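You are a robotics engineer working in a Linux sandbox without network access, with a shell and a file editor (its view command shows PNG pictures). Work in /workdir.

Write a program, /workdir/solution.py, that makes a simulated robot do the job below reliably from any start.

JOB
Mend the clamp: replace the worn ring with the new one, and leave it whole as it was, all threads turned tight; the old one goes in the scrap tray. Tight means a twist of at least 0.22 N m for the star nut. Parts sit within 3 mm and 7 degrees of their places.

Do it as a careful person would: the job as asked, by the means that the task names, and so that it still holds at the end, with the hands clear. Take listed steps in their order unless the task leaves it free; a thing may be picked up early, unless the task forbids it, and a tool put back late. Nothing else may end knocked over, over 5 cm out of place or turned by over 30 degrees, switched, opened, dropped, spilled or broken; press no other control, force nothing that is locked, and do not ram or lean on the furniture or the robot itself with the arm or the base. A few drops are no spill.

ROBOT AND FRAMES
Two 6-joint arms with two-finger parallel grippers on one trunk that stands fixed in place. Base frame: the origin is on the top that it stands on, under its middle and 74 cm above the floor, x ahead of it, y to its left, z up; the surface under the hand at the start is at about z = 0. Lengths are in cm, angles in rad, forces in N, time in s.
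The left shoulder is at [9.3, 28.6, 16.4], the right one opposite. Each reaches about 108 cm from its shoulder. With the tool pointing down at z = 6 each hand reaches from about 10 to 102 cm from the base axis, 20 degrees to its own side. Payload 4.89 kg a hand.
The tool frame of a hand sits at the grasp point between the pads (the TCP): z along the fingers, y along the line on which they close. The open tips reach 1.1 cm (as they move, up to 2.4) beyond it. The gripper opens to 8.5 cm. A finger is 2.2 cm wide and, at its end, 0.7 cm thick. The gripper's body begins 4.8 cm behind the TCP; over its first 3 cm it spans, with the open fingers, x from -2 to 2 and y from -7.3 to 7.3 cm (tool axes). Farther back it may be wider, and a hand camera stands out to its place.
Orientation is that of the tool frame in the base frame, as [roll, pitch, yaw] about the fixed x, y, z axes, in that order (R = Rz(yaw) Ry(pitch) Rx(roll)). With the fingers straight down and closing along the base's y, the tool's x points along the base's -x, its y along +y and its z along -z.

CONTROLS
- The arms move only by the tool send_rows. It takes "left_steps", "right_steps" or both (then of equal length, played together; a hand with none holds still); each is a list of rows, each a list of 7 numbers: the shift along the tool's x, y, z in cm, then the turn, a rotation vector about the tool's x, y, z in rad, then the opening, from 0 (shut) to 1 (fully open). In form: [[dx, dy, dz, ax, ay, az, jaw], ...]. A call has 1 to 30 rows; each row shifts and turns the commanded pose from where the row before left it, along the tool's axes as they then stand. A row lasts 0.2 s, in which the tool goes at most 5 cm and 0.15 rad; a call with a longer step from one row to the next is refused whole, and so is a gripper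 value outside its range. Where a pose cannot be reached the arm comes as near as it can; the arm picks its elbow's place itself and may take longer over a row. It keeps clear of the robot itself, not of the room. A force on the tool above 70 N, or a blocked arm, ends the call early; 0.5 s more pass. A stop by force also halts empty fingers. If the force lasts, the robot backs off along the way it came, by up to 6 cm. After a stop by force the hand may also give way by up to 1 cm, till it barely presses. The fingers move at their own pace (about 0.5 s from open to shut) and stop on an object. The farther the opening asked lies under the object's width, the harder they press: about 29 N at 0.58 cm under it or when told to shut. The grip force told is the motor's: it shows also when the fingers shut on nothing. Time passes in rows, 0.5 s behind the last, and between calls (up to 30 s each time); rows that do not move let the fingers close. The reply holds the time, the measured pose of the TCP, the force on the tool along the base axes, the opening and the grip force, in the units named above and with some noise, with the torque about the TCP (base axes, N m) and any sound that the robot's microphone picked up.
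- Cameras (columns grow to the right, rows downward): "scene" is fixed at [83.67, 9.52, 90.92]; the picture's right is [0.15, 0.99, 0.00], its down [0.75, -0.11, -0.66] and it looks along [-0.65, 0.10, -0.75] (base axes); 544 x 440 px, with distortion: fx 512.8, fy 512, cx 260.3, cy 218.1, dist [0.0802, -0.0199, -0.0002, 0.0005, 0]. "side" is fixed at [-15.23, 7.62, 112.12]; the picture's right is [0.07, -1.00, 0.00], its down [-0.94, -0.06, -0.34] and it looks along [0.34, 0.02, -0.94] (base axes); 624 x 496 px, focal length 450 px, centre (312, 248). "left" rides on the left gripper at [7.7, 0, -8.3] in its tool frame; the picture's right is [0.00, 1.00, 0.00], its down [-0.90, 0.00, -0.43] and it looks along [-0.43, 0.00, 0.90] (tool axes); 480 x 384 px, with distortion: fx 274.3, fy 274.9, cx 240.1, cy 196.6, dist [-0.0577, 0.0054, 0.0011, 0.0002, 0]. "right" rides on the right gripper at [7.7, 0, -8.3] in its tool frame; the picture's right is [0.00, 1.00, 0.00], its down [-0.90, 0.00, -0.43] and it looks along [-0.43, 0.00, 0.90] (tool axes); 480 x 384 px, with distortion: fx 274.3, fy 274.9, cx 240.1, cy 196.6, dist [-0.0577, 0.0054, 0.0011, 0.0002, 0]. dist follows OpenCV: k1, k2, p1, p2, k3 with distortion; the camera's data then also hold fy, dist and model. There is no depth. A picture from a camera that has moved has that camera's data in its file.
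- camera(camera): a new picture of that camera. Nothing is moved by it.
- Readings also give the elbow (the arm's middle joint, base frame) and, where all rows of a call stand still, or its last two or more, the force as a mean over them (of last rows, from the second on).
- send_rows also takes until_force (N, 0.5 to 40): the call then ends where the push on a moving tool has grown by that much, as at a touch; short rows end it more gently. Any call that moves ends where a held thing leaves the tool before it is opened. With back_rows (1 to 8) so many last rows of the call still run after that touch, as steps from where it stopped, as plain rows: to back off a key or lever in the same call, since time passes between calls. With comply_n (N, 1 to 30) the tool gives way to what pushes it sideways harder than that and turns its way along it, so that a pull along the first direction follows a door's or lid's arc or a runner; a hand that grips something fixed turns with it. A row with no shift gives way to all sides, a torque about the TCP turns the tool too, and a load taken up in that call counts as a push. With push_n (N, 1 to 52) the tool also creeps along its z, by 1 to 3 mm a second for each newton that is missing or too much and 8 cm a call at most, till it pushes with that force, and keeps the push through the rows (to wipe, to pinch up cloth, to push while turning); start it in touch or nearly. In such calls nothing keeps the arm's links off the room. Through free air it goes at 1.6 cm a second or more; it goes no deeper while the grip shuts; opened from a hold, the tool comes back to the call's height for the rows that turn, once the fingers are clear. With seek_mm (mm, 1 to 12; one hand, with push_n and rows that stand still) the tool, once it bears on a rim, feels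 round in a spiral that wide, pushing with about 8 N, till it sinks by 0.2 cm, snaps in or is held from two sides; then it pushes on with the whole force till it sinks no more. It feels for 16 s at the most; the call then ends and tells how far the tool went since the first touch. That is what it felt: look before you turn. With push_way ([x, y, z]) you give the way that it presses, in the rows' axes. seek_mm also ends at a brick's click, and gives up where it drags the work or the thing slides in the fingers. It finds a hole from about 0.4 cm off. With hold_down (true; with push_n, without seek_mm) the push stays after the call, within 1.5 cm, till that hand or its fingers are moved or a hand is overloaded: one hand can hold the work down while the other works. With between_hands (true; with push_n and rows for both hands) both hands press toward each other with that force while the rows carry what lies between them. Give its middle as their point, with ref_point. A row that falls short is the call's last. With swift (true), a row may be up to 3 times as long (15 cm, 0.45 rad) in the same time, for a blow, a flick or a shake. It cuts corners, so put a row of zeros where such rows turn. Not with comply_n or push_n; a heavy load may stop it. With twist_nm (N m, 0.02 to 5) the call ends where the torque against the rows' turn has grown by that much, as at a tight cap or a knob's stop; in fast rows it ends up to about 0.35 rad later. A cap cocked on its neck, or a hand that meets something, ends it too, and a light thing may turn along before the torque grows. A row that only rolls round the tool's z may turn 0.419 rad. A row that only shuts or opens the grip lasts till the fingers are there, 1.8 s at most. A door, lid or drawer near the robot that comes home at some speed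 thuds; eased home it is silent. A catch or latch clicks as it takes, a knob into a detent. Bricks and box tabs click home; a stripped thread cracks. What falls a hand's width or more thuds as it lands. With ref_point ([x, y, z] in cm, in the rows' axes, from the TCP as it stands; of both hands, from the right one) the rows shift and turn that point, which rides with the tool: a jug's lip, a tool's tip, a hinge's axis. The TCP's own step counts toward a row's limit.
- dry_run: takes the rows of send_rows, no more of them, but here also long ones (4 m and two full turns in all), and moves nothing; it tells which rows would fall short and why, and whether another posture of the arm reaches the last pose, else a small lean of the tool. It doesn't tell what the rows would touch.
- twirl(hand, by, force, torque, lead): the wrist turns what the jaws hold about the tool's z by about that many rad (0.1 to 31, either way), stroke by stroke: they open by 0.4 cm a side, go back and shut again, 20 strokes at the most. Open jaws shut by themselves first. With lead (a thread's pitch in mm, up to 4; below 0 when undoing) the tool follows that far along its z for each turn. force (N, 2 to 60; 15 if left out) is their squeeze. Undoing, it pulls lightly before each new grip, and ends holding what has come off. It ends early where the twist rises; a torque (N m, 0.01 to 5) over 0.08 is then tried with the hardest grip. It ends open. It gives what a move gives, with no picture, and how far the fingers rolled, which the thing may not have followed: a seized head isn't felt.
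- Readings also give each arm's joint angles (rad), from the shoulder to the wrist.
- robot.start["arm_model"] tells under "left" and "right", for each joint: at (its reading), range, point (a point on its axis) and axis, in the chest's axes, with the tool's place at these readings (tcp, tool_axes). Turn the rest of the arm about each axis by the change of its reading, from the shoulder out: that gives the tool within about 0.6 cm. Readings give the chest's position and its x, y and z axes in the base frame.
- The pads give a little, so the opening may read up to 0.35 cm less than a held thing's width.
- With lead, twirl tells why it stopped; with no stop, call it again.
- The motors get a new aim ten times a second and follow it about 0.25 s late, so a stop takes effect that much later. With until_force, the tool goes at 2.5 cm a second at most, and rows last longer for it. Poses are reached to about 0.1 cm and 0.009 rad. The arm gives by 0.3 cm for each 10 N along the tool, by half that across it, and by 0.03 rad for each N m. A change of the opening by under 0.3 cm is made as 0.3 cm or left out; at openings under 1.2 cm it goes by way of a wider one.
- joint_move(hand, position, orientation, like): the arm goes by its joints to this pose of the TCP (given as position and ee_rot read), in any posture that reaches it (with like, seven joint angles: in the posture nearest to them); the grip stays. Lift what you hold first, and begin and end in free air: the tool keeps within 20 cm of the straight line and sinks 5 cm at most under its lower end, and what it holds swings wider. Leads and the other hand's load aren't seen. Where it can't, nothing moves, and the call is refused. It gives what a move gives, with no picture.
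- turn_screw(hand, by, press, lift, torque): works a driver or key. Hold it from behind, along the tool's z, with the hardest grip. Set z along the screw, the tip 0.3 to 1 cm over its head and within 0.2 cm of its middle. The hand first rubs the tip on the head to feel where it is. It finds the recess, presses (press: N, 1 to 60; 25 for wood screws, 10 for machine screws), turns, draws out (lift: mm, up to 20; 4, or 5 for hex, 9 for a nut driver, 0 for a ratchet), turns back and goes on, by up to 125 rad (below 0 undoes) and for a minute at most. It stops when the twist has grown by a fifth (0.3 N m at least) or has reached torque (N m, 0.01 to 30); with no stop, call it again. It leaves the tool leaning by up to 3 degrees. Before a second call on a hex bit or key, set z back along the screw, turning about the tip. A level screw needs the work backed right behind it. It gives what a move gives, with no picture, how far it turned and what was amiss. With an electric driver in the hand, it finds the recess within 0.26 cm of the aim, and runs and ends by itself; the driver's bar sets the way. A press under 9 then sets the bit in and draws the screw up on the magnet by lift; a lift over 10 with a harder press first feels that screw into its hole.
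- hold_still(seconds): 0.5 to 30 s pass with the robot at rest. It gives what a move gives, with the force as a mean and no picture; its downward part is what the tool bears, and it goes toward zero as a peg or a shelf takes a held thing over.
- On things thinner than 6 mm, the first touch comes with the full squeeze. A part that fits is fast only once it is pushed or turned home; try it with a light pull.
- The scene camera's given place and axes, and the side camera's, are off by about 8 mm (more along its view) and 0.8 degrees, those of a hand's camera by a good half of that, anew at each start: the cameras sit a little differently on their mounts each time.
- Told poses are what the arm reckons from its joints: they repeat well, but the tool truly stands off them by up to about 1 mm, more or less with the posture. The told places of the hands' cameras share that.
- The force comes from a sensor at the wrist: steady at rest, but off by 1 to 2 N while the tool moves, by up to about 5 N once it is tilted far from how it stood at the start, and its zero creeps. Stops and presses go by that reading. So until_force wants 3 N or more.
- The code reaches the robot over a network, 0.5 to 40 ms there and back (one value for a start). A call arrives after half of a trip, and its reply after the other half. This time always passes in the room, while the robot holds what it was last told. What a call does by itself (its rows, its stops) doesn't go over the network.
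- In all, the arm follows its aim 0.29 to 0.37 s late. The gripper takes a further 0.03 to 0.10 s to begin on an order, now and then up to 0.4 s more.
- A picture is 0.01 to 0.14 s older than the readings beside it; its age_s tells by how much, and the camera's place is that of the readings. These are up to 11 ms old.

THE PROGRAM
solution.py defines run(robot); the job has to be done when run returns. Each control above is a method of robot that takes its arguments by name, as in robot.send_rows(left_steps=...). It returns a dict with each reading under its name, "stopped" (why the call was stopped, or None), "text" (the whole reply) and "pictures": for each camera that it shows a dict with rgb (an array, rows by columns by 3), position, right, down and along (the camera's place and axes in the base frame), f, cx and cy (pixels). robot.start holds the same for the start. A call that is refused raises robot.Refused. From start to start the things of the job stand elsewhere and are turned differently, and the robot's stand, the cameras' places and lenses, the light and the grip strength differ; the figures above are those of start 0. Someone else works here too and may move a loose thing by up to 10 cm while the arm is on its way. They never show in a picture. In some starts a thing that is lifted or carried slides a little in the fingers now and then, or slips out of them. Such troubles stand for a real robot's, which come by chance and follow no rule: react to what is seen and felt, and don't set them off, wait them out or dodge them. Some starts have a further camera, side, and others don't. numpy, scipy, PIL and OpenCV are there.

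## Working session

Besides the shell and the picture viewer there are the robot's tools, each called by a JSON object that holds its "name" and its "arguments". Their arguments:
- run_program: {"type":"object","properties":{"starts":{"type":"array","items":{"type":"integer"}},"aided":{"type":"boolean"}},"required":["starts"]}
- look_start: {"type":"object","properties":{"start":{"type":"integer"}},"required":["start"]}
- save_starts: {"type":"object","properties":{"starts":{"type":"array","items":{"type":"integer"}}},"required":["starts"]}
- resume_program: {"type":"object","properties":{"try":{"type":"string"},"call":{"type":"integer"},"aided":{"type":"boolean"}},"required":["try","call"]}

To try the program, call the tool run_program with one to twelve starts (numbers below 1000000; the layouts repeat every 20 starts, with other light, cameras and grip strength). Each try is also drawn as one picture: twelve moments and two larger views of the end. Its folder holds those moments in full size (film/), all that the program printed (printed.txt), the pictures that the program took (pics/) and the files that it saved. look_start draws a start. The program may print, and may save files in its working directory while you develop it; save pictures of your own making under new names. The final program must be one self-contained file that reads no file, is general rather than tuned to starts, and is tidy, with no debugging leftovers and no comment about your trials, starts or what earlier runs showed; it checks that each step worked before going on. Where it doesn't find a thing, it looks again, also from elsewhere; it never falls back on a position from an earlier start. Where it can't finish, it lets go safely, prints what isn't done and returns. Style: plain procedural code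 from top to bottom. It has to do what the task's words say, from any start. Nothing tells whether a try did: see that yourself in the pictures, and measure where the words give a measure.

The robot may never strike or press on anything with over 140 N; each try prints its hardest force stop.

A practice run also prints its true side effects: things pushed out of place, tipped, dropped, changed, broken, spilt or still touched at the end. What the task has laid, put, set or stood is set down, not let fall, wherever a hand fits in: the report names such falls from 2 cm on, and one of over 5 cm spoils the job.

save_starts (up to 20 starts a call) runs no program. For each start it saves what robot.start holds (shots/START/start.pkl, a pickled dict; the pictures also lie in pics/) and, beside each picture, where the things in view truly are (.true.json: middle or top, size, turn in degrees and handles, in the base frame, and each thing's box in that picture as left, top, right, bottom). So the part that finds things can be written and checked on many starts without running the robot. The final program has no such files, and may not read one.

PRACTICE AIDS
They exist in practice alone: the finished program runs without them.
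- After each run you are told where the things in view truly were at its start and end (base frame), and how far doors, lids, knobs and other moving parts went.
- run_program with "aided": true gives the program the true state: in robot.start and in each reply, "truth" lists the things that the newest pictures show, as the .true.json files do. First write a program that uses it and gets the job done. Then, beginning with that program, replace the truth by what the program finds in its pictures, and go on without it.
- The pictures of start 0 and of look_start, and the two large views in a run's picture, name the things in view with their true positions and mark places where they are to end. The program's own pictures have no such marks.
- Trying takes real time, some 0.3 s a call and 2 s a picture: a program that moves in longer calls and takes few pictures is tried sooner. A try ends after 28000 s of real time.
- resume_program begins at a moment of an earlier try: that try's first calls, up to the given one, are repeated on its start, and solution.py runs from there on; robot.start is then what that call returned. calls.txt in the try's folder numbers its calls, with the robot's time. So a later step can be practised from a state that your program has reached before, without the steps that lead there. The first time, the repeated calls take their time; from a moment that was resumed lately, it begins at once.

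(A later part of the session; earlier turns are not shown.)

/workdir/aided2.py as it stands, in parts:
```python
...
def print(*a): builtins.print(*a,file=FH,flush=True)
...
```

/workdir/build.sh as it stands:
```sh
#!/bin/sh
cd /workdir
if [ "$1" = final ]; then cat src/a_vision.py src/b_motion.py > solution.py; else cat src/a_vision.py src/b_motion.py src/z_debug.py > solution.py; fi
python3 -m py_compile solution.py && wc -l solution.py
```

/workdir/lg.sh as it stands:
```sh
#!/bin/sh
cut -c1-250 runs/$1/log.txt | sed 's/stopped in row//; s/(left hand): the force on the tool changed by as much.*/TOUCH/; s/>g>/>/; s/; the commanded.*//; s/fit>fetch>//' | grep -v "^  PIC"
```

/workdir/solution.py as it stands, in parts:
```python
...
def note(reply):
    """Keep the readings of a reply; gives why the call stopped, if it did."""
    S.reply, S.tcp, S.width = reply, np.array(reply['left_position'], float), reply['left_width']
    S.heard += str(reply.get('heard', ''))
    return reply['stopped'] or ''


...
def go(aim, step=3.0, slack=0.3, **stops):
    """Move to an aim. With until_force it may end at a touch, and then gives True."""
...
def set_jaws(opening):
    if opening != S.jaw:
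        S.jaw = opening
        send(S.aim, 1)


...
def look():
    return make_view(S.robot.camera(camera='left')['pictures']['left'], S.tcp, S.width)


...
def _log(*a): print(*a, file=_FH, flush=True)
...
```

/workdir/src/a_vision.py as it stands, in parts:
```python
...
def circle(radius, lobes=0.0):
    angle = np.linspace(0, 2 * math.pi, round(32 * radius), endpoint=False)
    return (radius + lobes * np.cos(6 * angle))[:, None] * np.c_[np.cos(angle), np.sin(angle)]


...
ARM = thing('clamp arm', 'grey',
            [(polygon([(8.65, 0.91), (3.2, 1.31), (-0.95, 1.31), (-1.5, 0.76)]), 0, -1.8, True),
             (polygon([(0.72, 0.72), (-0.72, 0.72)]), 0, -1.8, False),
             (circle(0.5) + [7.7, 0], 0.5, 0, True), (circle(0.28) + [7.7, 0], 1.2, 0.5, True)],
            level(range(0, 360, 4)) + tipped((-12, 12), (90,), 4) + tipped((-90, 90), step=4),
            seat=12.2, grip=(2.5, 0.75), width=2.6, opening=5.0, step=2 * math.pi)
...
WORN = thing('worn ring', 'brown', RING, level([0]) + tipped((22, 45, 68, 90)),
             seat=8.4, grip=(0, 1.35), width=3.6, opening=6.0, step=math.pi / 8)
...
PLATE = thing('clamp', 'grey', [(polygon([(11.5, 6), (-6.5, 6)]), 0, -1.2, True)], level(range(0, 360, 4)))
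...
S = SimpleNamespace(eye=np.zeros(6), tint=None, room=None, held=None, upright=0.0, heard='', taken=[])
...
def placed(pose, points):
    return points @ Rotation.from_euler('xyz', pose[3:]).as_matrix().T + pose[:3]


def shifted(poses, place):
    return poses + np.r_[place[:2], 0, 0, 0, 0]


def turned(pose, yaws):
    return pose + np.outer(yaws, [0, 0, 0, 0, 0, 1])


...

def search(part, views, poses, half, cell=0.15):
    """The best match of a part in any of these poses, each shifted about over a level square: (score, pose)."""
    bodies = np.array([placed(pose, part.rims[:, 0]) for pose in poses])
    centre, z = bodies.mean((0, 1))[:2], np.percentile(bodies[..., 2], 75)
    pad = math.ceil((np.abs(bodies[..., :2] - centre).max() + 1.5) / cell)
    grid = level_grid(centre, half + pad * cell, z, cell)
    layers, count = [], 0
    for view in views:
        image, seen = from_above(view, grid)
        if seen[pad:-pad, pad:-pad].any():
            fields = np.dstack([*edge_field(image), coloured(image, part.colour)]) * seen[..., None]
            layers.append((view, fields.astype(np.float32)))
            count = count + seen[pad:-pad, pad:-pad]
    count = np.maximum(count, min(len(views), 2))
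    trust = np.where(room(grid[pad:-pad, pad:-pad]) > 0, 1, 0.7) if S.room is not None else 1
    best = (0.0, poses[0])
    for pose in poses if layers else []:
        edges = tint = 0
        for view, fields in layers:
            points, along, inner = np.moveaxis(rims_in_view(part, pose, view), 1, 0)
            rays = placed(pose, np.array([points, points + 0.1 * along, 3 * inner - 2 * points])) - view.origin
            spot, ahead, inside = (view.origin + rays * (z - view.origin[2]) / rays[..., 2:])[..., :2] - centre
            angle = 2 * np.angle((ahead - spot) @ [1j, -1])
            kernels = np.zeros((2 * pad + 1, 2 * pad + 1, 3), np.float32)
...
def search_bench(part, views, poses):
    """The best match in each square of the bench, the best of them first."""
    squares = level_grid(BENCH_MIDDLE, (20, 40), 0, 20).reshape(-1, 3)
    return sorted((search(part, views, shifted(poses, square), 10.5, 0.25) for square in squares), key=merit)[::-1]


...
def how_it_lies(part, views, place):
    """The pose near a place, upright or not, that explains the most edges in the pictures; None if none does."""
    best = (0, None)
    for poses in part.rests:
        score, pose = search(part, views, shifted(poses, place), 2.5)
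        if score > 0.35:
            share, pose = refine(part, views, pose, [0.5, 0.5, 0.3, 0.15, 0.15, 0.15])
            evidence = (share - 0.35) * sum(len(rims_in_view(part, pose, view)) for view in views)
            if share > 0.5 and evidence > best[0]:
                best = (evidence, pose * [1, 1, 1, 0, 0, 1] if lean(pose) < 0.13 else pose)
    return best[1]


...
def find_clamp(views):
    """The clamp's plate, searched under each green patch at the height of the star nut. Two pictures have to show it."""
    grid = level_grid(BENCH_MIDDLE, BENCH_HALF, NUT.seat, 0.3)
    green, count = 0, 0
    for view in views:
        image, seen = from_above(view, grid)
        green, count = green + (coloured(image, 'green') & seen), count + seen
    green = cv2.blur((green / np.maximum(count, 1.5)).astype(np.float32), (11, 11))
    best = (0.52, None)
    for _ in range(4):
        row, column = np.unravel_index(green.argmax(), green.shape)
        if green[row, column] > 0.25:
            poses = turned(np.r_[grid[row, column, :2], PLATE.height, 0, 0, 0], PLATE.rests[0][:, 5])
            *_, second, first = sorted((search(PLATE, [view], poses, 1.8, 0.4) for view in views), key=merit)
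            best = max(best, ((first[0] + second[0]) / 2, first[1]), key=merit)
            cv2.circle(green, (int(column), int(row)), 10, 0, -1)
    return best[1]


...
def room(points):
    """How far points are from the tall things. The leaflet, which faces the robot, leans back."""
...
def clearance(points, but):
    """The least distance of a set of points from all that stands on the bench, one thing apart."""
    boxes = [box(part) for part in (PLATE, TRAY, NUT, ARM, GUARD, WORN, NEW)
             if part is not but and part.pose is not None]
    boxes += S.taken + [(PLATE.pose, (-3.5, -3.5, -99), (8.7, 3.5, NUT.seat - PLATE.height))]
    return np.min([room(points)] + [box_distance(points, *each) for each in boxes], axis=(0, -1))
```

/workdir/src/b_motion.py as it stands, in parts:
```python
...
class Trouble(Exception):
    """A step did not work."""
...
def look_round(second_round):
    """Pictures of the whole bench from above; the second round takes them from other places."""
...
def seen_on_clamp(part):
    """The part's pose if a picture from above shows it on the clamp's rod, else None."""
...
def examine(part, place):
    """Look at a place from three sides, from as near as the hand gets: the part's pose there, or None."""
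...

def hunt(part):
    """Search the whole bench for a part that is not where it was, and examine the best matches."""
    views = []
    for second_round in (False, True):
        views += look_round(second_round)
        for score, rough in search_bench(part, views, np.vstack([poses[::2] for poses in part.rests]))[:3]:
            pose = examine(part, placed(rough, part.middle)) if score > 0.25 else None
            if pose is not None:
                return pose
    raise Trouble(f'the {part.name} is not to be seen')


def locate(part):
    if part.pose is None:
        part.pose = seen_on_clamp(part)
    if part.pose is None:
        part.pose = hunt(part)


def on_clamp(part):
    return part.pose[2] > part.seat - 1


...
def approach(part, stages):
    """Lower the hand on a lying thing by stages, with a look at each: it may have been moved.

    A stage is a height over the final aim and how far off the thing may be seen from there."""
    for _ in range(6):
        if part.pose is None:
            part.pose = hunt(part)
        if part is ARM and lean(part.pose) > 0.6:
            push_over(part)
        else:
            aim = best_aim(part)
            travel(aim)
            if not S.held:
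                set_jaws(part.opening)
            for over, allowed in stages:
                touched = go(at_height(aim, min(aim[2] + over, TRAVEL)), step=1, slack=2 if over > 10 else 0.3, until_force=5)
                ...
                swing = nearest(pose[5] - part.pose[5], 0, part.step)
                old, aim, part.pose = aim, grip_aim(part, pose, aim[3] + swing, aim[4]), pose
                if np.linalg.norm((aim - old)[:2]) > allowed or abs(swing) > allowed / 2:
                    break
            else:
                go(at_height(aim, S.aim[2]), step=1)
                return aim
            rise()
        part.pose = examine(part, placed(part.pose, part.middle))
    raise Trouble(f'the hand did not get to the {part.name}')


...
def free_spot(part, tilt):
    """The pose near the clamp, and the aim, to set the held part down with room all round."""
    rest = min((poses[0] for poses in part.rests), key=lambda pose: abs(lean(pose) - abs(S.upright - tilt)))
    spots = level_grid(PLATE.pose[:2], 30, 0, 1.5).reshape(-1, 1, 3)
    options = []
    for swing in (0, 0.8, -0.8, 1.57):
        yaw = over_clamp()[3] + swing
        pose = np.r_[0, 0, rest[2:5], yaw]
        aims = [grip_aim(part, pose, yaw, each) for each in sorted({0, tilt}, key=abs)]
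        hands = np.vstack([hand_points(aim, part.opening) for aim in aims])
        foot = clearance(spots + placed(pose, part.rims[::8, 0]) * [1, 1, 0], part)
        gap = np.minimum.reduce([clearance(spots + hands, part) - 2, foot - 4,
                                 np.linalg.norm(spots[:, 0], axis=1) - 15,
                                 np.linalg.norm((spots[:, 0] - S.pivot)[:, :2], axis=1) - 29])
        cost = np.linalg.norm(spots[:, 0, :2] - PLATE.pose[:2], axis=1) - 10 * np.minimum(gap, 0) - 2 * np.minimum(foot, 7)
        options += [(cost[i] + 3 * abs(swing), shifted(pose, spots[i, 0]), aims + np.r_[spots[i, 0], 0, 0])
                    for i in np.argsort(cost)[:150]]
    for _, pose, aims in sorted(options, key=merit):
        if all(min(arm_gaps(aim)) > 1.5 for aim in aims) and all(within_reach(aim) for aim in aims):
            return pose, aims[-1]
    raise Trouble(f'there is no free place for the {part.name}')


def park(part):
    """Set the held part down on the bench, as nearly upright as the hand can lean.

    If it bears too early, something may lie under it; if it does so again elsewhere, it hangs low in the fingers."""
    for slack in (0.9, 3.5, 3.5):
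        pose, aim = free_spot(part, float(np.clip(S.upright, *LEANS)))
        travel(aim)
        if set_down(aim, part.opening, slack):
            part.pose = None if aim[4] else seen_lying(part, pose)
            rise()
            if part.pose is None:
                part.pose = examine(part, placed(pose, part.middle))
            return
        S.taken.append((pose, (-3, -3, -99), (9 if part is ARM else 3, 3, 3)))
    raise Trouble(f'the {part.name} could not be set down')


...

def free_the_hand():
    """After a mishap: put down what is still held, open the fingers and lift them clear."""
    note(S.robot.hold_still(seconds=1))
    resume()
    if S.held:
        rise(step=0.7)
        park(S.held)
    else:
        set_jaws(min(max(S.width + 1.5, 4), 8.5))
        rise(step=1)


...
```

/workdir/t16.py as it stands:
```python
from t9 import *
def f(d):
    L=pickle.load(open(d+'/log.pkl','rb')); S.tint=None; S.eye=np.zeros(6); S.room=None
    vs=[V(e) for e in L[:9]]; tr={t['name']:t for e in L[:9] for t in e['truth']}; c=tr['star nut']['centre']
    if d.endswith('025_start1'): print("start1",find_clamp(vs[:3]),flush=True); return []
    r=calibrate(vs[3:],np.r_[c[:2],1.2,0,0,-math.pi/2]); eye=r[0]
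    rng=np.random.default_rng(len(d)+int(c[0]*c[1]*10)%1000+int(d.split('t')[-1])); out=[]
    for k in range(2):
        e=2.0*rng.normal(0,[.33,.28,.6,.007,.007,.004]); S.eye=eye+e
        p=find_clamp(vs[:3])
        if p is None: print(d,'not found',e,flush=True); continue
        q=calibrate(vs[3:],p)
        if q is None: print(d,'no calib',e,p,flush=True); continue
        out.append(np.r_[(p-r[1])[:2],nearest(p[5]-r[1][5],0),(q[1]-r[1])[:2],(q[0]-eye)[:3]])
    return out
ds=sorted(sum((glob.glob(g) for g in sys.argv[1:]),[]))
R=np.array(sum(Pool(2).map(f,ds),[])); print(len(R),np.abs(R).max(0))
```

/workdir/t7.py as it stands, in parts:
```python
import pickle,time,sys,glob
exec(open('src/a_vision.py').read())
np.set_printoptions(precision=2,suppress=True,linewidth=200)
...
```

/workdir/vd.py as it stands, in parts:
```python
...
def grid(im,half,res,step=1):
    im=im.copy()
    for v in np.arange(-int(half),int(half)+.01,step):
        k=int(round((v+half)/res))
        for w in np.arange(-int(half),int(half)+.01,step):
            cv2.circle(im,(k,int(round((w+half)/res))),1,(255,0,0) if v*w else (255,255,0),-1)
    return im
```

```bash
cd /workdir && python3 - <<'E'
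p='src/a_vision.py'; s=open(p).read()
s=s.replace("""    best = (0.52, None)
    for _ in range(4):
        row, column = np.unravel_index(green.argmax(), green.shape)
        if green[row, column] > 0.25:
            poses = turned(np.r_[grid[row, column, :2], PLATE.height, 0, 0, 0], PLATE.rests[0][:, 5])
            *_, second, first = sorted((search(PLATE, [view], poses, 1.8, 0.4) for view in views), key=merit)
            best = max(best, ((first[0] + second[0]) / 2, first[1]), key=merit)
            cv2.circle(green, (int(column), int(row)), 10, 0, -1)
    return best[1]
""","""    for _ in range(4):
        row, column = np.unravel_index(green.argmax(), green.shape)
        poses = turned(np.r_[grid[row, column, :2], PLATE.height, 0, 0, 0], PLATE.rests[0][:, 5])
        *_, second, first = sorted((search(PLATE, [view], poses, 1.8, 0.4) for view in views), key=merit)
        if green[row, column] > 0.25 and first[0] + second[0] > 1.1:
            return first[1]
        cv2.circle(green, (int(column), int(row)), 10, 0, -1)
    return None
""")
s=s.replace("def search(part, views, poses, half, cell=0.15):\n    \"\"\"The best match of a part in any of these poses, each shifted about over a level square: (score, pose).\"\"\"",
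"def search(part, views, poses, half, cell=0.15, wary=False):\n    \"\"\"The best match of a part in any of these poses, each shifted about over a level square: (score, pose).\n\n    A wary search counts matches less where something else is known to stand.\"\"\"")
s=s.replace("    trust = np.where(room(grid[pad:-pad, pad:-pad]) > 0, 1, 0.7) if S.room is not None else 1\n",
"    trust = np.interp(clearance(grid[pad:-pad, pad:-pad, None] * [1, 1, 0], part), (0, 2.5), (0.6, 1)) if wary else 1\n")
s=s.replace("""    return sorted((search(part, views, shifted(poses, square), 10.5, 0.25) for square in squares), key=merit)[::-1]""",
"""    matches = [search(part, views, shifted(poses, square), 10.5, 0.25, S.room is not None) for square in squares]
    return sorted(matches, key=merit, reverse=True)""")
open(p,'w').write(s)
p='src/b_motion.py'; s=open(p).read()
a=s.index("def hunt(part):"); b=s.index("def on_clamp(part):")
s=s[:a]+'''def hunt(part, place):
    """Find a part that does not lie as was thought: at a place, or else at the best matches on the whole bench."""
    pose, views = examine(part, place), []
    for second_round in (False, True):
        if pose is None:
            views += look_round(second_round)
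            for score, rough in search_bench(part, views, np.vstack([poses[::2] for poses in part.rests]))[:4]:
                if pose is None and score > 0.2:
                    pose = examine(part, placed(rough, part.middle))
    if pose is None:
        raise Trouble(f'the {part.name} is not to be seen')
    return pose


def locate(part):
    if part.pose is None:
        part.pose = seen_on_clamp(part)
    if part.pose is None:
        part.pose = hunt(part, S.mishap)


'''+s[b:]
s=s.replace("""        if part.pose is None:
            part.pose = hunt(part)
        if part is ARM and lean""","""        if part is ARM and lean""")
s=s.replace("part.pose = examine(part, placed(part.pose, part.middle))","part.pose = hunt(part, placed(part.pose, part.middle))")
s=s.replace("part.pose = examine(part, placed(pose, part.middle))","part.pose = hunt(part, placed(pose, part.middle))")
s=s.replace("""                free_the_hand()
                for part in parts:
                    part.pose = None
""","""                S.mishap = S.tcp
                for part in parts:
                    part.pose = None
                free_the_hand()
""")
s=s.replace("""        cost = np.linalg.norm(spots[:, 0, :2] - PLATE.pose[:2], axis=1) - 10 * np.minimum(gap, 0) - 2 * np.minimum(foot, 7)
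""","""        cost = (np.linalg.norm(spots[:, 0, :2] - PLATE.pose[:2], axis=1) - 10 * np.minimum(gap, 0)
                - 2 * np.minimum(foot, 7) - 1.5 * np.minimum(room(spots[:, 0]), 14))
""")
open(p,'w').write(s)
E
./build.sh; timeout 400 python3 t16.py 'runs/025_*' 'runs/026_*' 'runs/018_start4*' 2>&1 | tail; python3 t7.py 2>&1 | cut -c1-150
```

```text
1166 solution.py
start1 [28.1  -2.3   1.2   0.    0.   -1.61]
runs/026_start73 not found [-1.13  0.45 -1.42 -0.01 -0.02  0.01]
runs/026_start80 not found [-2.09  0.93 -1.55  0.   -0.04 -0.  ]
44 [1.75 2.69 0.04 0.01 0.01 0.05 0.04 0.03]
start0 chip guard 180 (103.0, 0.75, 0.77, 179.0) (29.0, 0.5, 0.47, 153.0) t3.9 [-0.02  0.06  0.02]
skip runs/023_start0
start0 new ring 180 (60.0, 0.91, 0.8, 2.0) (3.0, 0.4, 0.37, 59.0) t1.3 [0.01 0.03 0.06]
start1 chip guard 180 (111.0, 0.78, 0.8, 180.0) (25.0, 0.53, 0.45, 151.0) t3.6 [ 0.04 -0.02 -0.02]
start1 star nut 180 (58.0, 0.78, 0.82, 180.0) (39.0, 0.62, 0.83, 1.0) t10.3 [-0.04  0.03 -0.03]
start1 new ring 180 (63.0, 0.9, 0.82, 3.0) (-2.0, 0.59, 0.33, 34.0) t1.8 [ 0.03 -0.01  0.06]
start2 chip guard 180 (104.0, 0.78, 0.77, 179.0) (29.0, 0.5, 0.47, 153.0) t7.1 [ 0.05  0.01 -0.05]
start2 star nut 160 (58.0, 0.62, 0.85, 162.0) (32.0, 0.67, 0.77, 13.0) t8.5 [ 0.   -0.03 -0.13]
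start2 new ring 180 (62.0, 0.9, 0.81, 2.0) (2.0, 0.21, 0.37, 88.0) t3.4 [ 0.04 -0.04  0.01]
start3 chip guard 180 (97.0, 0.75, 0.74, 179.0) (17.0, 0.68, 0.43, 6.0) t7.6 [-0.03 -0.01 -0.05]
start3 star nut 180 (59.0, 0.75, 0.83, 179.0) (35.0, 0.6, 0.77, 1.0) t10.3 [ 0.04 -0.02  0.02]
start3 clamp arm 90 (92.0, 0.53, 0.76, 90.0) (17.0, 0.46, 0.42, 13.0) t16.1 [-0.03  0.01 -0.07]
start3 new ring 180 (59.0, 0.89, 0.79, 2.0) (11.0, 0.58, 0.43, 30.0) t3.6 [-0.01  0.    0.09]
start4 chip guard 180 (110.0, 0.78, 0.79, 180.0) (28.0, 0.63, 0.49, 14.0) t6.4 [-0.04  0.04  0.06]
start4 star nut 180 (57.0, 0.72, 0.81, 180.0) (38.0, 0.56, 0.82, 1.0) t8.4 [0.01 0.08 0.08]
start4 clamp arm 90 (102.0, 0.5, 0.8, 90.0) (19.0, 0.45, 0.43, 13.0) t9.8 [0.04 0.05 0.02]
start4 new ring 90 (52.0, 0.7, 0.78, 90.0) (5.0, 0.37, 0.39, 15.0) t2.2 [ 0.01 -0.03  0.04]
start6 chip guard 180 (94.0, 0.81, 0.73, 179.0) (25.0, 0.54, 0.45, 153.0) t6.2 [0.05 0.02 0.01]
start6 star nut 180 (54.0, 0.74, 0.79, 180.0) (34.0, 0.6, 0.76, 1.0) t9.1 [ 0.01 -0.04  0.04]
start6 new ring 180 (47.0, 0.9, 0.7, 1.0) (-2.0, 0.42, 0.34, 66.0) t1.8 [ 0.04 -0.04  0.02]
start7 chip guard 180 (108.0, 0.78, 0.79, 180.0) (27.0, 0.71, 0.47, 12.0) t3.8 [-0.03  0.04  0.01]
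start7 star nut 46 (46.0, 0.74, 0.86, 44.0) (26.0, 0.53, 0.57, 136.0) t11.4 [-0.   -0.02 -0.  ]
start7 new ring 90 (44.0, 0.7, 0.71, 87.0) (5.0, 0.49, 0.39, 45.0) t2.9 [-0.02 -0.06 -0.08]
start8 chip guard 141 (85.0, 0.66, 0.69, 140.0) (47.0, 0.53, 0.59, 41.0) t8.1 [-0.    0.03  0.09]
start8 star nut 46 (45.0, 0.7, 0.85, 46.0) (26.0, 0.42, 0.57, 134.0) t6.9 [-0.01  0.03 -0.01]
start8 clamp arm 14 (87.0, 0.54, 0.71, 14.0) (10.0, 0.32, 0.4, 89.0) t18.9 [ 0.02 -0.    0.07]
start8 new ring 180 (63.0, 0.9, 0.81, 2.0) (2.0, 0.22, 0.37, 88.0) t3.2 [-0.    0.03  0.03]
```

```bash
cd /workdir && sed -i 's/if share > 0.5 and evidence/if share > 0.56 and evidence/' src/a_vision.py && cat > src/x_drop.py <<'E'

# ---- drop experiment
_rise, _drops, _rng = rise, {}, []
def _drop(part, h, t):
    go(np.r_[S.aim[:2], h, S.aim[3], t], step=2); S.held = None; set_jaws(part.opening)
    note(S.robot.hold_still(seconds=3)); go(np.r_[S.aim[:2], max(h, 14), S.aim[3], 0]); look()
    tr = S.robot.seen[part.name]
    print('DROP', part.name, 'from', np.round(S.tcp, 1), 'h %.0f t %.0f' % (h, math.degrees(t)), '->', tr['centre'], tr['yaw'], tr['tilt'])
    _log('DROP', part.name, tr['centre'], tr['yaw'], tr['tilt'])
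    _drops[part.name] = _drops.get(part.name, 0) + (9 if tr['tilt'] > 12 else 1)
    S.held = part; set_jaws(0)
def rise(step=3.0):
    if not _rng: _rng.append(np.random.default_rng(int(abs(S.eye[0]) * 1e6)))
    rng, part, who = _rng[0], S.held, sys._getframe(1).f_code.co_name
    if part and who == 'pick_up' and not S.aim[4] and not S.upright and _drops.get(part.name, 0) < 3 and part is not WORN:
        _drop(part, S.aim[2] + rng.uniform(7, 13), rng.uniform(-0.4, 0.4) * (1 + _drops.get(part.name, 0) * 0.3))
    if part is WORN and who == 'lift_off' and part.name not in _drops:
        _rise(step); go(S.aim + np.r_[rng.uniform(-3, 3), -rng.choice([0, 0.5, 3, 8, 14]), 0, 0, 0])
        _drop(part, 18, 0)
    _rise(step)
E
./build.sh && cat src/x_drop.py >> solution.py
```

```text
1166 solution.py
```

{"name": "run_program", "arguments": {"starts": [100,101,102,103,104,107], "aided": true}}

```text
start 100: the program ran to its end; ended at 371 s after 82 calls; force stops 0; side effects: swing worn was dropped, not set down; picture: runs/027_start100/film.png
truly, at the start (base frame, cm): new ring middle [3.7, 14.0, 0.7], turned -11.0 degrees; clamp arm middle [22.5, 4.4, 11.9], turned -90.0 degrees; chip guard middle [22.5, 8.0, 8.0], turned -90.0 degrees; star nut middle [22.5, 8.0, 13.4], turned -90.0 degrees; swing scrap top [21.5, -16.0, 0.4], turned -90.0 degrees; leaflet middle [47.1, 13.9, 13.3], turned -85.0 degrees
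truly, at the end (base frame, cm): new ring middle [3.7, 14.0, 0.7], turned -11.0 degrees; clamp arm middle [34.5, -22.6, 1.5], turned -90.0 degrees; chip guard middle [-7.4, 15.6, 1.0], turned -90.0 degrees; star nut middle [27.1, 21.4, 1.2], turned 90.0 degrees; worn ring middle [44.0, -19.7, 0.7], turned -50.0 degrees; swing scrap top [21.5, -16.0, 0.4], turned -90.0 degrees; leaflet middle [47.1, 13.9, 13.3], turned -85.0 degrees; scrap tray middle [21.5, -16.0, 1.5], turned -90.0 degrees
on.py", line 1099, in run
    persist(*steps[0][1:])
    ~~~~~~~^^^^^^^^^^^^^^^
  File "solution.py", line 1062, in persist
    return step(*parts)
  File "solution.py", line 1014, in scrap
    fetch(part)
    ~~~~~^^^^^^
  File "solution.py", line 952, in fetch
    lift_off(part)
    ~~~~~~~~^^^^^^
  File "solution.py", line 946, in lift_off
    rise(step=0.7)
    ~~~~^^^^^^^^^^
  File "solution.py", line 1185, in rise
    _drop(part, 18, 0)
    ~~~~~^^^^^^^^^^^^^
  File "solution.py", line 1173, in _drop
    tr = S.robot.seen[part.name]
         ~~~~~~~~~~~~^^^^^^^^^^^
KeyError: 'worn ring'

start 101: the program ran to its end; ended at 364 s after 82 calls; force stops 0; side effects: swing worn was dropped, not set down; picture: runs/027_start101/film.png
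truly, at the start (base frame, cm): new ring middle [16.9, -0.5, 0.7], turned 6.0 degrees; clamp arm middle [27.5, -5.6, 11.9], turned -90.0 degrees; chip guard middle [27.5, -2.0, 8.0], turned -90.0 degrees; star nut middle [27.5, -2.0, 13.4], turned -90.0 degrees; swing scrap top [26.5, -26.0, 0.4], turned -90.0 degrees; leaflet middle [52.0, -1.4, 13.3], turned -86.0 degrees
truly, at the end (base frame, cm): new ring middle [16.9, -0.5, 0.7], turned 6.0 degrees; clamp arm middle [14.0, -17.5, 1.5], turned -90.0 degrees; chip guard middle [32.0, 23.5, 1.0], turned -90.0 degrees; star nut middle [27.5, 13.0, 1.2], turned 91.0 degrees; worn ring middle [33.1, -62.4, 1.8], turned -96.0 degrees; swing scrap top [26.5, -26.0, 0.4], turned -90.0 degrees; leaflet middle [52.0, -1.4, 13.3], turned -86.0 degrees; scrap tray middle [26.5, -26.0, 1.5], turned -90.0 degrees
on.py", line 1099, in run
    persist(*steps[0][1:])
    ~~~~~~~^^^^^^^^^^^^^^^
  File "solution.py", line 1062, in persist
    return step(*parts)
  File "solution.py", line 1014, in scrap
    fetch(part)
    ~~~~~^^^^^^
  File "solution.py", line 952, in fetch
    lift_off(part)
    ~~~~~~~~^^^^^^
  File "solution.py", line 946, in lift_off
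    rise(step=0.7)
    ~~~~^^^^^^^^^^
  File "solution.py", line 1185, in rise
    _drop(part, 18, 0)
    ~~~~~^^^^^^^^^^^^^
  File "solution.py", line 1173, in _drop
    tr = S.robot.seen[part.name]
         ~~~~~~~~~~~~^^^^^^^^^^^
KeyError: 'worn ring'

start 102: the program ran to its end; ended at 1750 s after 800 calls; force stops 0; side effects: none; picture: runs/027_start102/film.png
truly, at the start (base frame, cm): new ring middle [34.4, 29.4, 0.7], turned 90.0 degrees; clamp arm middle [27.5, -0.6, 11.9], turned -90.0 degrees; chip guard middle [27.5, 3.0, 8.0], turned -90.0 degrees; star nut middle [27.5, 3.0, 13.4], turned -90.0 degrees; swing scrap top [26.5, -21.0, 0.4], turned -90.0 degrees; leaflet middle [56.1, 16.0, 13.3], turned -97.0 degrees; scrap tray middle [26.5, -21.0, 1.5], turned -90.0 degrees
truly, at the end (base frame, cm): new ring middle [27.6, 3.0, 7.7], turned 78.0 degrees; clamp arm middle [27.6, -0.6, 11.9], turned -89.0 degrees; chip guard middle [27.5, 3.0, 8.0], turned -76.0 degrees; star nut middle [27.5, 3.0, 13.4], turned 97.0 degrees; worn ring middle [26.6, -21.1, 1.1], turned 92.0 degrees; swing scrap top [26.5, -21.0, 0.4], turned -90.0 degrees; leaflet middle [56.1, 16.0, 13.3], turned -97.0 degrees; scrap tray middle [26.5, -21.0, 1.5], turned -90.0 degrees
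DROP worn ring from [ 26.5 -11.   18. ] h 18 t 0 -> [27.6, -11.6, 0.7] -91.0 0
Trying again: the worn ring slipped out of the fingers
DROP new ring from [34.5 29.3 14. ] h 12 t 5 -> [34.5, 29.7, 0.7] 90.0 0
Trying again: the new ring slipped out of the fingers
DROP new ring from [34.5 29.7 14. ] h 12 t -7 -> [34.4, 30.0, 0.7] 85.0 0
Trying again: the new ring slipped out of the fingers
DROP new ring from [34.4 30.  14. ] h 11 t 1 -> [34.4, 29.9, 0.7] 79.0 0
Trying again: the new ring slipped out of the fingers
DROP chip guard from [ 41.1 -14.9  14.1] h 11 t 20 -> [39.1, -9.1, 1.0] -78.0 0
Trying again: the chip guard slipped out of the fingers
DROP chip guard from [39.1 -9.1 14. ] h 10 t 27 -> [41.6, -9.1, 1.0] -79.0 0
Trying again: the chip guard slipped out of the fingers
DROP chip guard from [41.4 -9.1 14.2] h 14 t 8 -> [41.6, -9.3, 1.0] -71.0 0
Trying again: the chip guard slipped out of the fingers
DROP clamp arm from [14.1 11.  14.1] h 10 t 16 -> [14.2, 12.2, 1.5] -83.0 0
Trying again: the clamp arm slipped out of the fingers
DROP clamp arm from [14.  13.2 14. ] h 13 t -27 -> [14.2, 13.1, 1.5] -83.0 0
Trying again: the clamp arm slipped out of the fingers
DROP clamp arm from [14.1 11.1 14. ] h 10 t 34 -> [14.1, 16.3, 1.5] -90.0 0
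Trying again: the clamp arm slipped out of the fingers
DROP star nut from [27.5 17.8 14. ] h 13 t 9 -> [30.0, 25.5, 1.2] -127.0 180
Trying again: the star nut slipped out of the fingers
The clamp is mended.

start 103: the program ran to its end; ended at 1275 s after 800 calls; force stops 0; side effects: swing worn was dropped, not set down; picture: runs/027_start103/film.png
truly, at the start (base frame, cm): new ring middle [13.7, 5.3, 0.7], turned 59.0 degrees; clamp arm middle [27.5, 9.4, 11.9], turned -90.0 degrees; chip guard middle [27.5, 13.0, 8.0], turned -90.0 degrees; star nut middle [27.5, 13.0, 13.4], turned -90.0 degrees; swing scrap top [26.5, -11.0, 0.4], turned -90.0 degrees; leaflet middle [60.7, 14.9, 13.3], turned -101.0 degrees; scrap tray middle [26.5, -11.0, 1.5], turned -90.0 degrees
truly, at the end (base frame, cm): new ring middle [13.7, 5.3, 0.7], turned 59.0 degrees; clamp arm middle [41.1, 12.5, 1.5], turned -90.0 degrees; chip guard middle [14.0, 14.5, 1.0], turned -90.0 degrees; star nut middle [32.0, 28.1, 1.2], turned 90.0 degrees; worn ring middle [30.4, 4.9, 1.9], turned -90.0 degrees; swing scrap top [26.5, -11.0, 0.4], turned -90.0 degrees; scrap tray middle [26.5, -11.0, 1.5], turned -90.0 degrees; leaflet middle [60.7, 14.9, 13.3], turned -101.0 degrees
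DROP worn ring from [30.3  5.  18. ] h 18 t 0 -> [30.4, 4.9, 1.9] -90.0 0
Trying again: the worn ring slipped out of the fingers
Trying again: the hand did not get to the worn ring
Trying again: the hand did not get to the worn ring
Trying again: the hand did not get to the worn ring
Trying again: the hand did not get to the worn ring
Stopped: the hand did not get to the worn ring. Not done: put the worn ring in the scrap tray, fit the new ring, press the chip guard on, fit the clamp arm, screw the star nut tight.

start 104: the program ran to its end; ended at 1291 s after 764 calls; force stops 0; side effects: none; picture: runs/027_start104/film.png
truly, at the start (base frame, cm): new ring middle [21.9, 21.1, 0.7], turned 135.0 degrees; clamp arm middle [27.5, -0.6, 11.9], turned -90.0 degrees; chip guard middle [27.5, 3.0, 8.0], turned -90.0 degrees; star nut middle [27.5, 3.0, 13.4], turned -90.0 degrees; swing scrap top [26.5, -21.0, 0.4], turned -90.0 degrees; leaflet middle [54.0, 1.7, 13.3], turned -75.0 degrees
truly, at the end (base frame, cm): new ring middle [27.5, 3.0, 7.7], turned -130.0 degrees; clamp arm middle [31.9, 21.9, 1.5], turned -90.0 degrees; chip guard middle [40.7, -10.1, 2.5], turned 179.0 degrees; star nut middle [15.4, 13.5, 1.2], turned 89.0 degrees; worn ring middle [26.5, -21.0, 1.1], turned 89.0 degrees; swing scrap top [26.5, -21.0, 0.4], turned -90.0 degrees; leaflet middle [54.0, 1.7, 13.3], turned -75.0 degrees; scrap tray middle [26.5, -21.0, 1.5], turned -90.0 degrees
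DROP worn ring from [ 28.6 -11.   18. ] h 18 t 0 -> [27.8, -11.0, 0.7] -91.0 0
Trying again: the worn ring slipped out of the fingers
DROP new ring from [21.9 21.  14. ] h 11 t -8 -> [21.3, 21.5, 0.7] 130.0 0
Trying again: the new ring slipped out of the fingers
DROP new ring from [21.3 21.5 14. ] h 13 t -11 -> [19.7, 20.7, 0.7] -134.0 180
Trying again: the new ring slipped out of the fingers
DROP chip guard from [ 12.5 -15.1  14. ] h 11 t 15 -> [12.6, -15.3, 1.0] -97.0 0
Trying again: the chip guard slipped out of the fingers
DROP chip guard from [ 12.5 -15.3  14. ] h 13 t -19 -> [12.6, -16.4, 1.0] -105.0 0
Trying again: the chip guard slipped out of the fingers
DROP chip guard from [ 12.6 -16.5  14.6] h 15 t 34 -> [9.4, -3.2, 1.0] 132.0 180
Trying again: the chip guard slipped out of the fingers
Trying again: the hand did not get to the chip guard
Trying again: the hand did not get to the chip guard
Stopped: the hand did not get to the chip guard. Not done: press the chip guard on, fit the clamp arm, screw the star nut tight.

start 107: the program ran to its end; ended at 1198 s after 621 calls; force stops 0; side effects: none; picture: runs/027_start107/film.png
truly, at the start (base frame, cm): new ring middle [34.9, 9.1, 0.7], turned -111.0 degrees; clamp arm middle [27.5, -5.6, 11.9], turned -90.0 degrees; chip guard middle [27.5, -2.0, 8.0], turned -90.0 degrees; star nut middle [27.5, -2.0, 13.4], turned -90.0 degrees; swing scrap top [26.5, -26.0, 0.4], turned -90.0 degrees; leaflet middle [51.1, 3.1, 13.3], turned -84.0 degrees
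truly, at the end (base frame, cm): new ring middle [27.5, -2.0, 7.7], turned -180.0 degrees; clamp arm middle [38.3, -1.5, 1.3], turned -108.0 degrees; chip guard middle [6.5, -11.6, 1.0], turned -63.0 degrees; star nut middle [24.4, 13.0, 1.2], turned 91.0 degrees; worn ring middle [26.5, -26.0, 1.1], turned -43.0 degrees; swing scrap top [26.5, -26.0, 0.4], turned -90.0 degrees; scrap tray middle [26.5, -26.0, 1.5], turned -90.0 degrees
Trying again: the clamp arm slipped out of the fingers
DROP worn ring from [25.5 -5.1 18. ] h 18 t 0 -> [27.5, -2.0, 7.7] -90.0 0
Trying again: the worn ring slipped out of the fingers
DROP new ring from [34.8  9.  14. ] h 12 t 8 -> [35.4, 11.1, 0.7] -99.0 0
Trying again: the new ring slipped out of the fingers
DROP new ring from [35.4 11.  14. ] h 14 t -7 -> [38.7, 9.0, 0.7] -92.0 0
Trying again: the new ring slipped out of the fingers
DROP new ring from [38.7  9.  14. ] h 11 t -32 -> [39.9, 9.2, 1.6] -83.0 143
Trying again: the new ring slipped out of the fingers
DROP chip guard from [ 12.5 -15.6  14.7] h 15 t 15 -> [12.7, -10.5, 1.0] -90.0 0
Trying again: the chip guard slipped out of the fingers
DROP chip guard from [ 12.7 -10.5  14.1] h 11 t -14 -> [6.5, -11.6, 1.0] -63.0 180
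Trying again: the chip guard slipped out of the fingers
Trying again: the hand cannot get to where it has to
Trying again: the hand cannot get to where it has to
Trying again: the hand cannot get to where it has to
Stopped: the hand cannot get to where it has to. Not done: press the chip guard on, fit the clamp arm, screw the star nut tight.
```

```bash
cd /workdir; wc -l runs/027_*/calls.txt; tail -2 runs/027_start102/calls.txt | cut -c1-200; ./lg.sh 027_start103 | grep -A75 "^DROP" | cut -c1-170
```

```text
   82 runs/027_start100/calls.txt
   82 runs/027_start101/calls.txt
  800 runs/027_start102/calls.txt
  800 runs/027_start103/calls.txt
  764 runs/027_start104/calls.txt
  621 runs/027_start107/calls.txt
 3149 total
799 1747.3 s send_rows
800 1749.8 s send_rows
DROP worn ring [30.4, 4.9, 1.9] -90.0 0
scrap>fetch>lift_off>rise>_drop>set_jaws 369.4 [30.35, 4.99, 17.98] F [-0.9, 0.1, 1.1] w 0.0 IN [-0.17  0.02 16.08] tilt 0 | 
free_the_hand 370.9 [30.35, 4.99, 17.98] F [-1.0, 0.4, 1.1] w 0.0  | 
free_the_hand>set_jaws 371.8 [30.35, 4.99, 17.98] F [-0.9, 0.0, 1.0] w 3.99  | 
free_the_hand>rise>rise 372.6 [30.35, 4.99, 17.98] F [-0.9, 0.0, 0.7] w 3.99  | 
scrap>locate>seen_on_clamp>travel 373.9 [27.42, 12.96, 17.96] F [-0.9, 0.0, 0.8] w 3.99  | 
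  = seen_on_clamp worn ring None true [ 30.4    4.9    2.58 -90.     0.  ] cpu 1.1
locate>hunt>g>examine>set_jaws 376.8 [27.41, 12.95, 18.04] F [-0.7, 0.1, 0.3] w 8.47  | 
g>hunt>examine>travel 378.6 [30.34, 4.99, 18.97] F [-0.4, 0.0, 0.2] w 8.47  | 
locate>hunt>g>examine 379.5 [30.33, 4.99, 19.06] F [-0.8, -0.3, 1.1] w 8.47  | 
g>hunt>examine>travel 382.9 [30.35, 5.02, 19.03] F [-0.9, 0.6, 0.1] w 8.47  | 
locate>hunt>g>examine 383.8 [30.35, 5.02, 19.02] F [-1.1, 0.6, 0.4] w 8.47  | 
g>hunt>examine>travel 387.1 [30.38, 5.0, 19.01] F [0.2, 0.3, 0.6] w 8.47  | 
locate>hunt>g>examine 388.0 [30.36, 5.03, 18.99] F [0.2, 0.4, 1.2] w 8.47  | 
    search worn ring 0.52 [30.2   4.99  1.35  0.    0.    0.  ]
    refine 0.46 [30.25  4.86  2.08] [-0.58  1.42  0.55]
    search worn ring 0.59 [30.4   4.92  1.92  0.38  0.   -1.31]
    refine 0.64 [30.34  4.93  2.58] [  3.51   0.05 -75.7 ]
    search worn ring 0.49 [30.16  4.84  2.22  0.79  0.   -1.57]
    refine 0.40 [29.99  4.85  2.28] [ 48.2    2.74 -87.97]
    search worn ring 0.33 [30.09  5.17  2.16  1.19  0.   -2.09]
    search worn ring 0.21 [31.93  4.36  1.79  1.57  0.    1.31]
  = examine worn ring [30.34  4.93  2.58  0.    0.   -1.32] true [ 30.4    4.9    2.58 -90.     0.  ] cpu 1.8
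  = hunt worn ring [30.34  4.93  2.58  0.    0.   -1.32] true [ 30.4    4.9    2.58 -90.     0.  ] cpu 1.8
  = best_aim worn ring [30.34  4.93  3.93 -1.71  0.  ] true [ 30.4    4.9    2.58 -90.     0.  ] cpu 0.1
scrap>fetch>pick_up>approach>travel 394.8 [30.39, 4.96, 17.9] F [-0.3, 0.0, 0.8] w 8.47  | 
scrap>fetch>pick_up>approach>set_jaws 395.7 [30.39, 4.96, 17.9] F [-0.4, -0.1, 0.9] w 5.98  | 
scrap>fetch>pick_up>approach 396.6 [30.39, 4.96, 17.9] F [-0.2, 0.0, 1.1] w 5.98  | 
    search worn ring 0.80 [30.34  4.93  2.58  0.    0.   -1.32]
    refine 0.79 [30.36  4.9   2.58] [ -0.     0.   -75.71]
  = seen_lying worn ring [30.36  4.9   2.58 -0.    0.   -1.32] true [ 30.4    4.9    2.58 -90.     0.  ] cpu 0.1
scrap>fetch>pick_up>approach 400.0 [30.4, 5.0, 12.13] F [-0.3, -0.1, 3.3] w 5.98  |  8 TOUCH
scrap>fetch>pick_up>approach 401.0 [30.39, 5.0, 12.14] F [-0.4, -0.2, 3.2] w 5.98  | 
fetch>pick_up>approach>rise>rise 402.1 [30.29, 5.0, 18.07] F [0.0, -1.1, -0.4] w 5.98  | 
approach>hunt>g>examine>set_jaws 403.0 [30.28, 5.01, 18.05] F [-0.6, -0.5, -0.4] w 8.47  | 
g>hunt>examine>travel 404.5 [30.36, 4.92, 19.0] F [-0.8, 0.0, 0.3] w 8.47  | 
approach>hunt>g>examine 405.4 [30.36, 4.92, 19.0] F [-0.6, 0.2, 0.1] w 8.47  | 
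g>hunt>examine>travel 408.7 [30.36, 4.83, 18.98] F [-0.9, 0.0, 1.0] w 8.47  | 
approach>hunt>g>examine 409.6 [30.36, 4.83, 18.98] F [-1.0, 0.0, 0.9] w 8.47  | 
g>hunt>examine>travel 412.9 [30.37, 4.84, 18.95] F [-0.4, 0.3, 0.8] w 8.47  | 
approach>hunt>g>examine 413.8 [30.37, 4.87, 19.01] F [-0.3, 0.2, 0.9] w 8.47  | 
    search worn ring 0.51 [30.51  5.05  1.35  0.    0.    0.  ]
    refine 0.76 [30.36  4.94  2.62] [ 0.45  1.31 -2.18]
    search worn ring 0.59 [30.38  4.82  1.92  0.38  0.   -0.52]
    refine 0.72 [30.35  4.9   2.59] [  2.16   1.06 -29.74]
    search worn ring 0.48 [30.02  4.9   2.22  0.79  0.   -1.57]
    refine 0.43 [29.88  4.88  2.36] [ 44.46   0.86 -85.92]
    search worn ring 0.30 [30.16  4.75  2.16  1.19  0.   -1.57]
    search worn ring 0.21 [30.59  4.78  1.79  1.57  0.   -1.83]
  = examine worn ring [30.36  4.94  2.62  0.    0.   -0.04] true [ 30.4    4.9    2.58 -90.     0.  ] cpu 1.9
  = hunt worn ring [30.36  4.94  2.62  0.    0.   -0.04] true [ 30.4    4.9    2.58 -90.     0.  ] cpu 1.9
  = best_aim worn ring [30.36  4.94  3.97 -1.61  0.  ] true [ 30.4    4.9    2.58 -90.     0.  ] cpu 0.1
scrap>fetch>pick_up>approach>travel 420.6 [30.33, 4.89, 18.0] F [-1.2, -0.5, 1.6] w 8.47  | 
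scrap>fetch>pick_up>approach>set_jaws 422.2 [30.33, 4.89, 17.99] F [-1.4, -0.5, 1.6] w 5.98  | 
scrap>fetch>pick_up>approach 423.1 [30.33, 4.89, 17.99] F [-1.4, -0.5, 1.7] w 5.98  | 
    search worn ring 0.79 [30.36  4.94  2.62  0.    0.   -0.04]
    refine 0.81 [30.34  4.92  2.62] [-0.    0.   -2.18]
  = seen_lying worn ring [30.34  4.92  2.62 -0.    0.   -0.04] true [ 30.4    4.9    2.58 -90.     0.  ] cpu 0.1
scrap>fetch>pick_up>approach 426.5 [30.41, 4.87, 12.16] F [-0.7, 0.4, 2.5] w 5.98  |  8 TOUCH
scrap>fetch>pick_up>approach 427.5 [30.36, 4.94, 12.18] F [-0.6, -0.5, 1.6] w 5.98  | 
fetch>pick_up>approach>rise>rise 428.6 [30.36, 4.9, 17.99] F [-0.9, 0.1, 0.8] w 5.98  | 
approach>hunt>g>examine>set_jaws 430.3 [30.37, 4.9, 17.98] F [-0.6, 0.1, 0.7] w 8.47  | 
g>hunt>examine>travel 431.9 [30.37, 4.91, 19.0] F [-0.5, 0.5, 0.7] w 8.47  | 
approach>hunt>g>examine 432.8 [30.37, 4.91, 19.0] F [-0.6, 0.4, 0.5] w 8.47  | 
g>hunt>examine>travel 436.2 [30.36, 4.92, 18.96] F [-0.7, 0.7, 0.5] w 8.47  | 
approach>hunt>g>examine 437.1 [30.36, 4.92, 18.97] F [-0.6, 0.3, 0.4] w 8.47  | 
g>hunt>examine>travel 440.4 [30.36, 4.93, 18.98] F [0.0, -0.1, 1.2] w 8.47  | 
approach>hunt>g>examine 441.3 [30.36, 4.93, 18.98] F [-0.1, 0.0, 1.1] w 8.47  | 
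    search worn ring 0.52 [30.19  4.92  1.35  0.    0.    0.  ]
    refine 0.44 [30.23  4.86  1.87] [-2.12  4.72  0.08]
    search worn ring 0.59 [30.51  4.84  1.92  0.38  0.   -0.52]
    refine 0.69 [30.35  4.9   2.59] [  2.58   0.1  -30.49]
    search worn ring 0.49 [30.02  5.05  2.22  0.79  0.   -1.83]
    refine 0.48 [29.92  5.12  2.55] [  38.24   -3.97 -109.11]
    search worn ring 0.30 [30.02  5.09  2.16  1.19  0.   -1.83]
    search worn ring 0.21 [31.92  4.29  1.79  1.57  0.    1.31]
```

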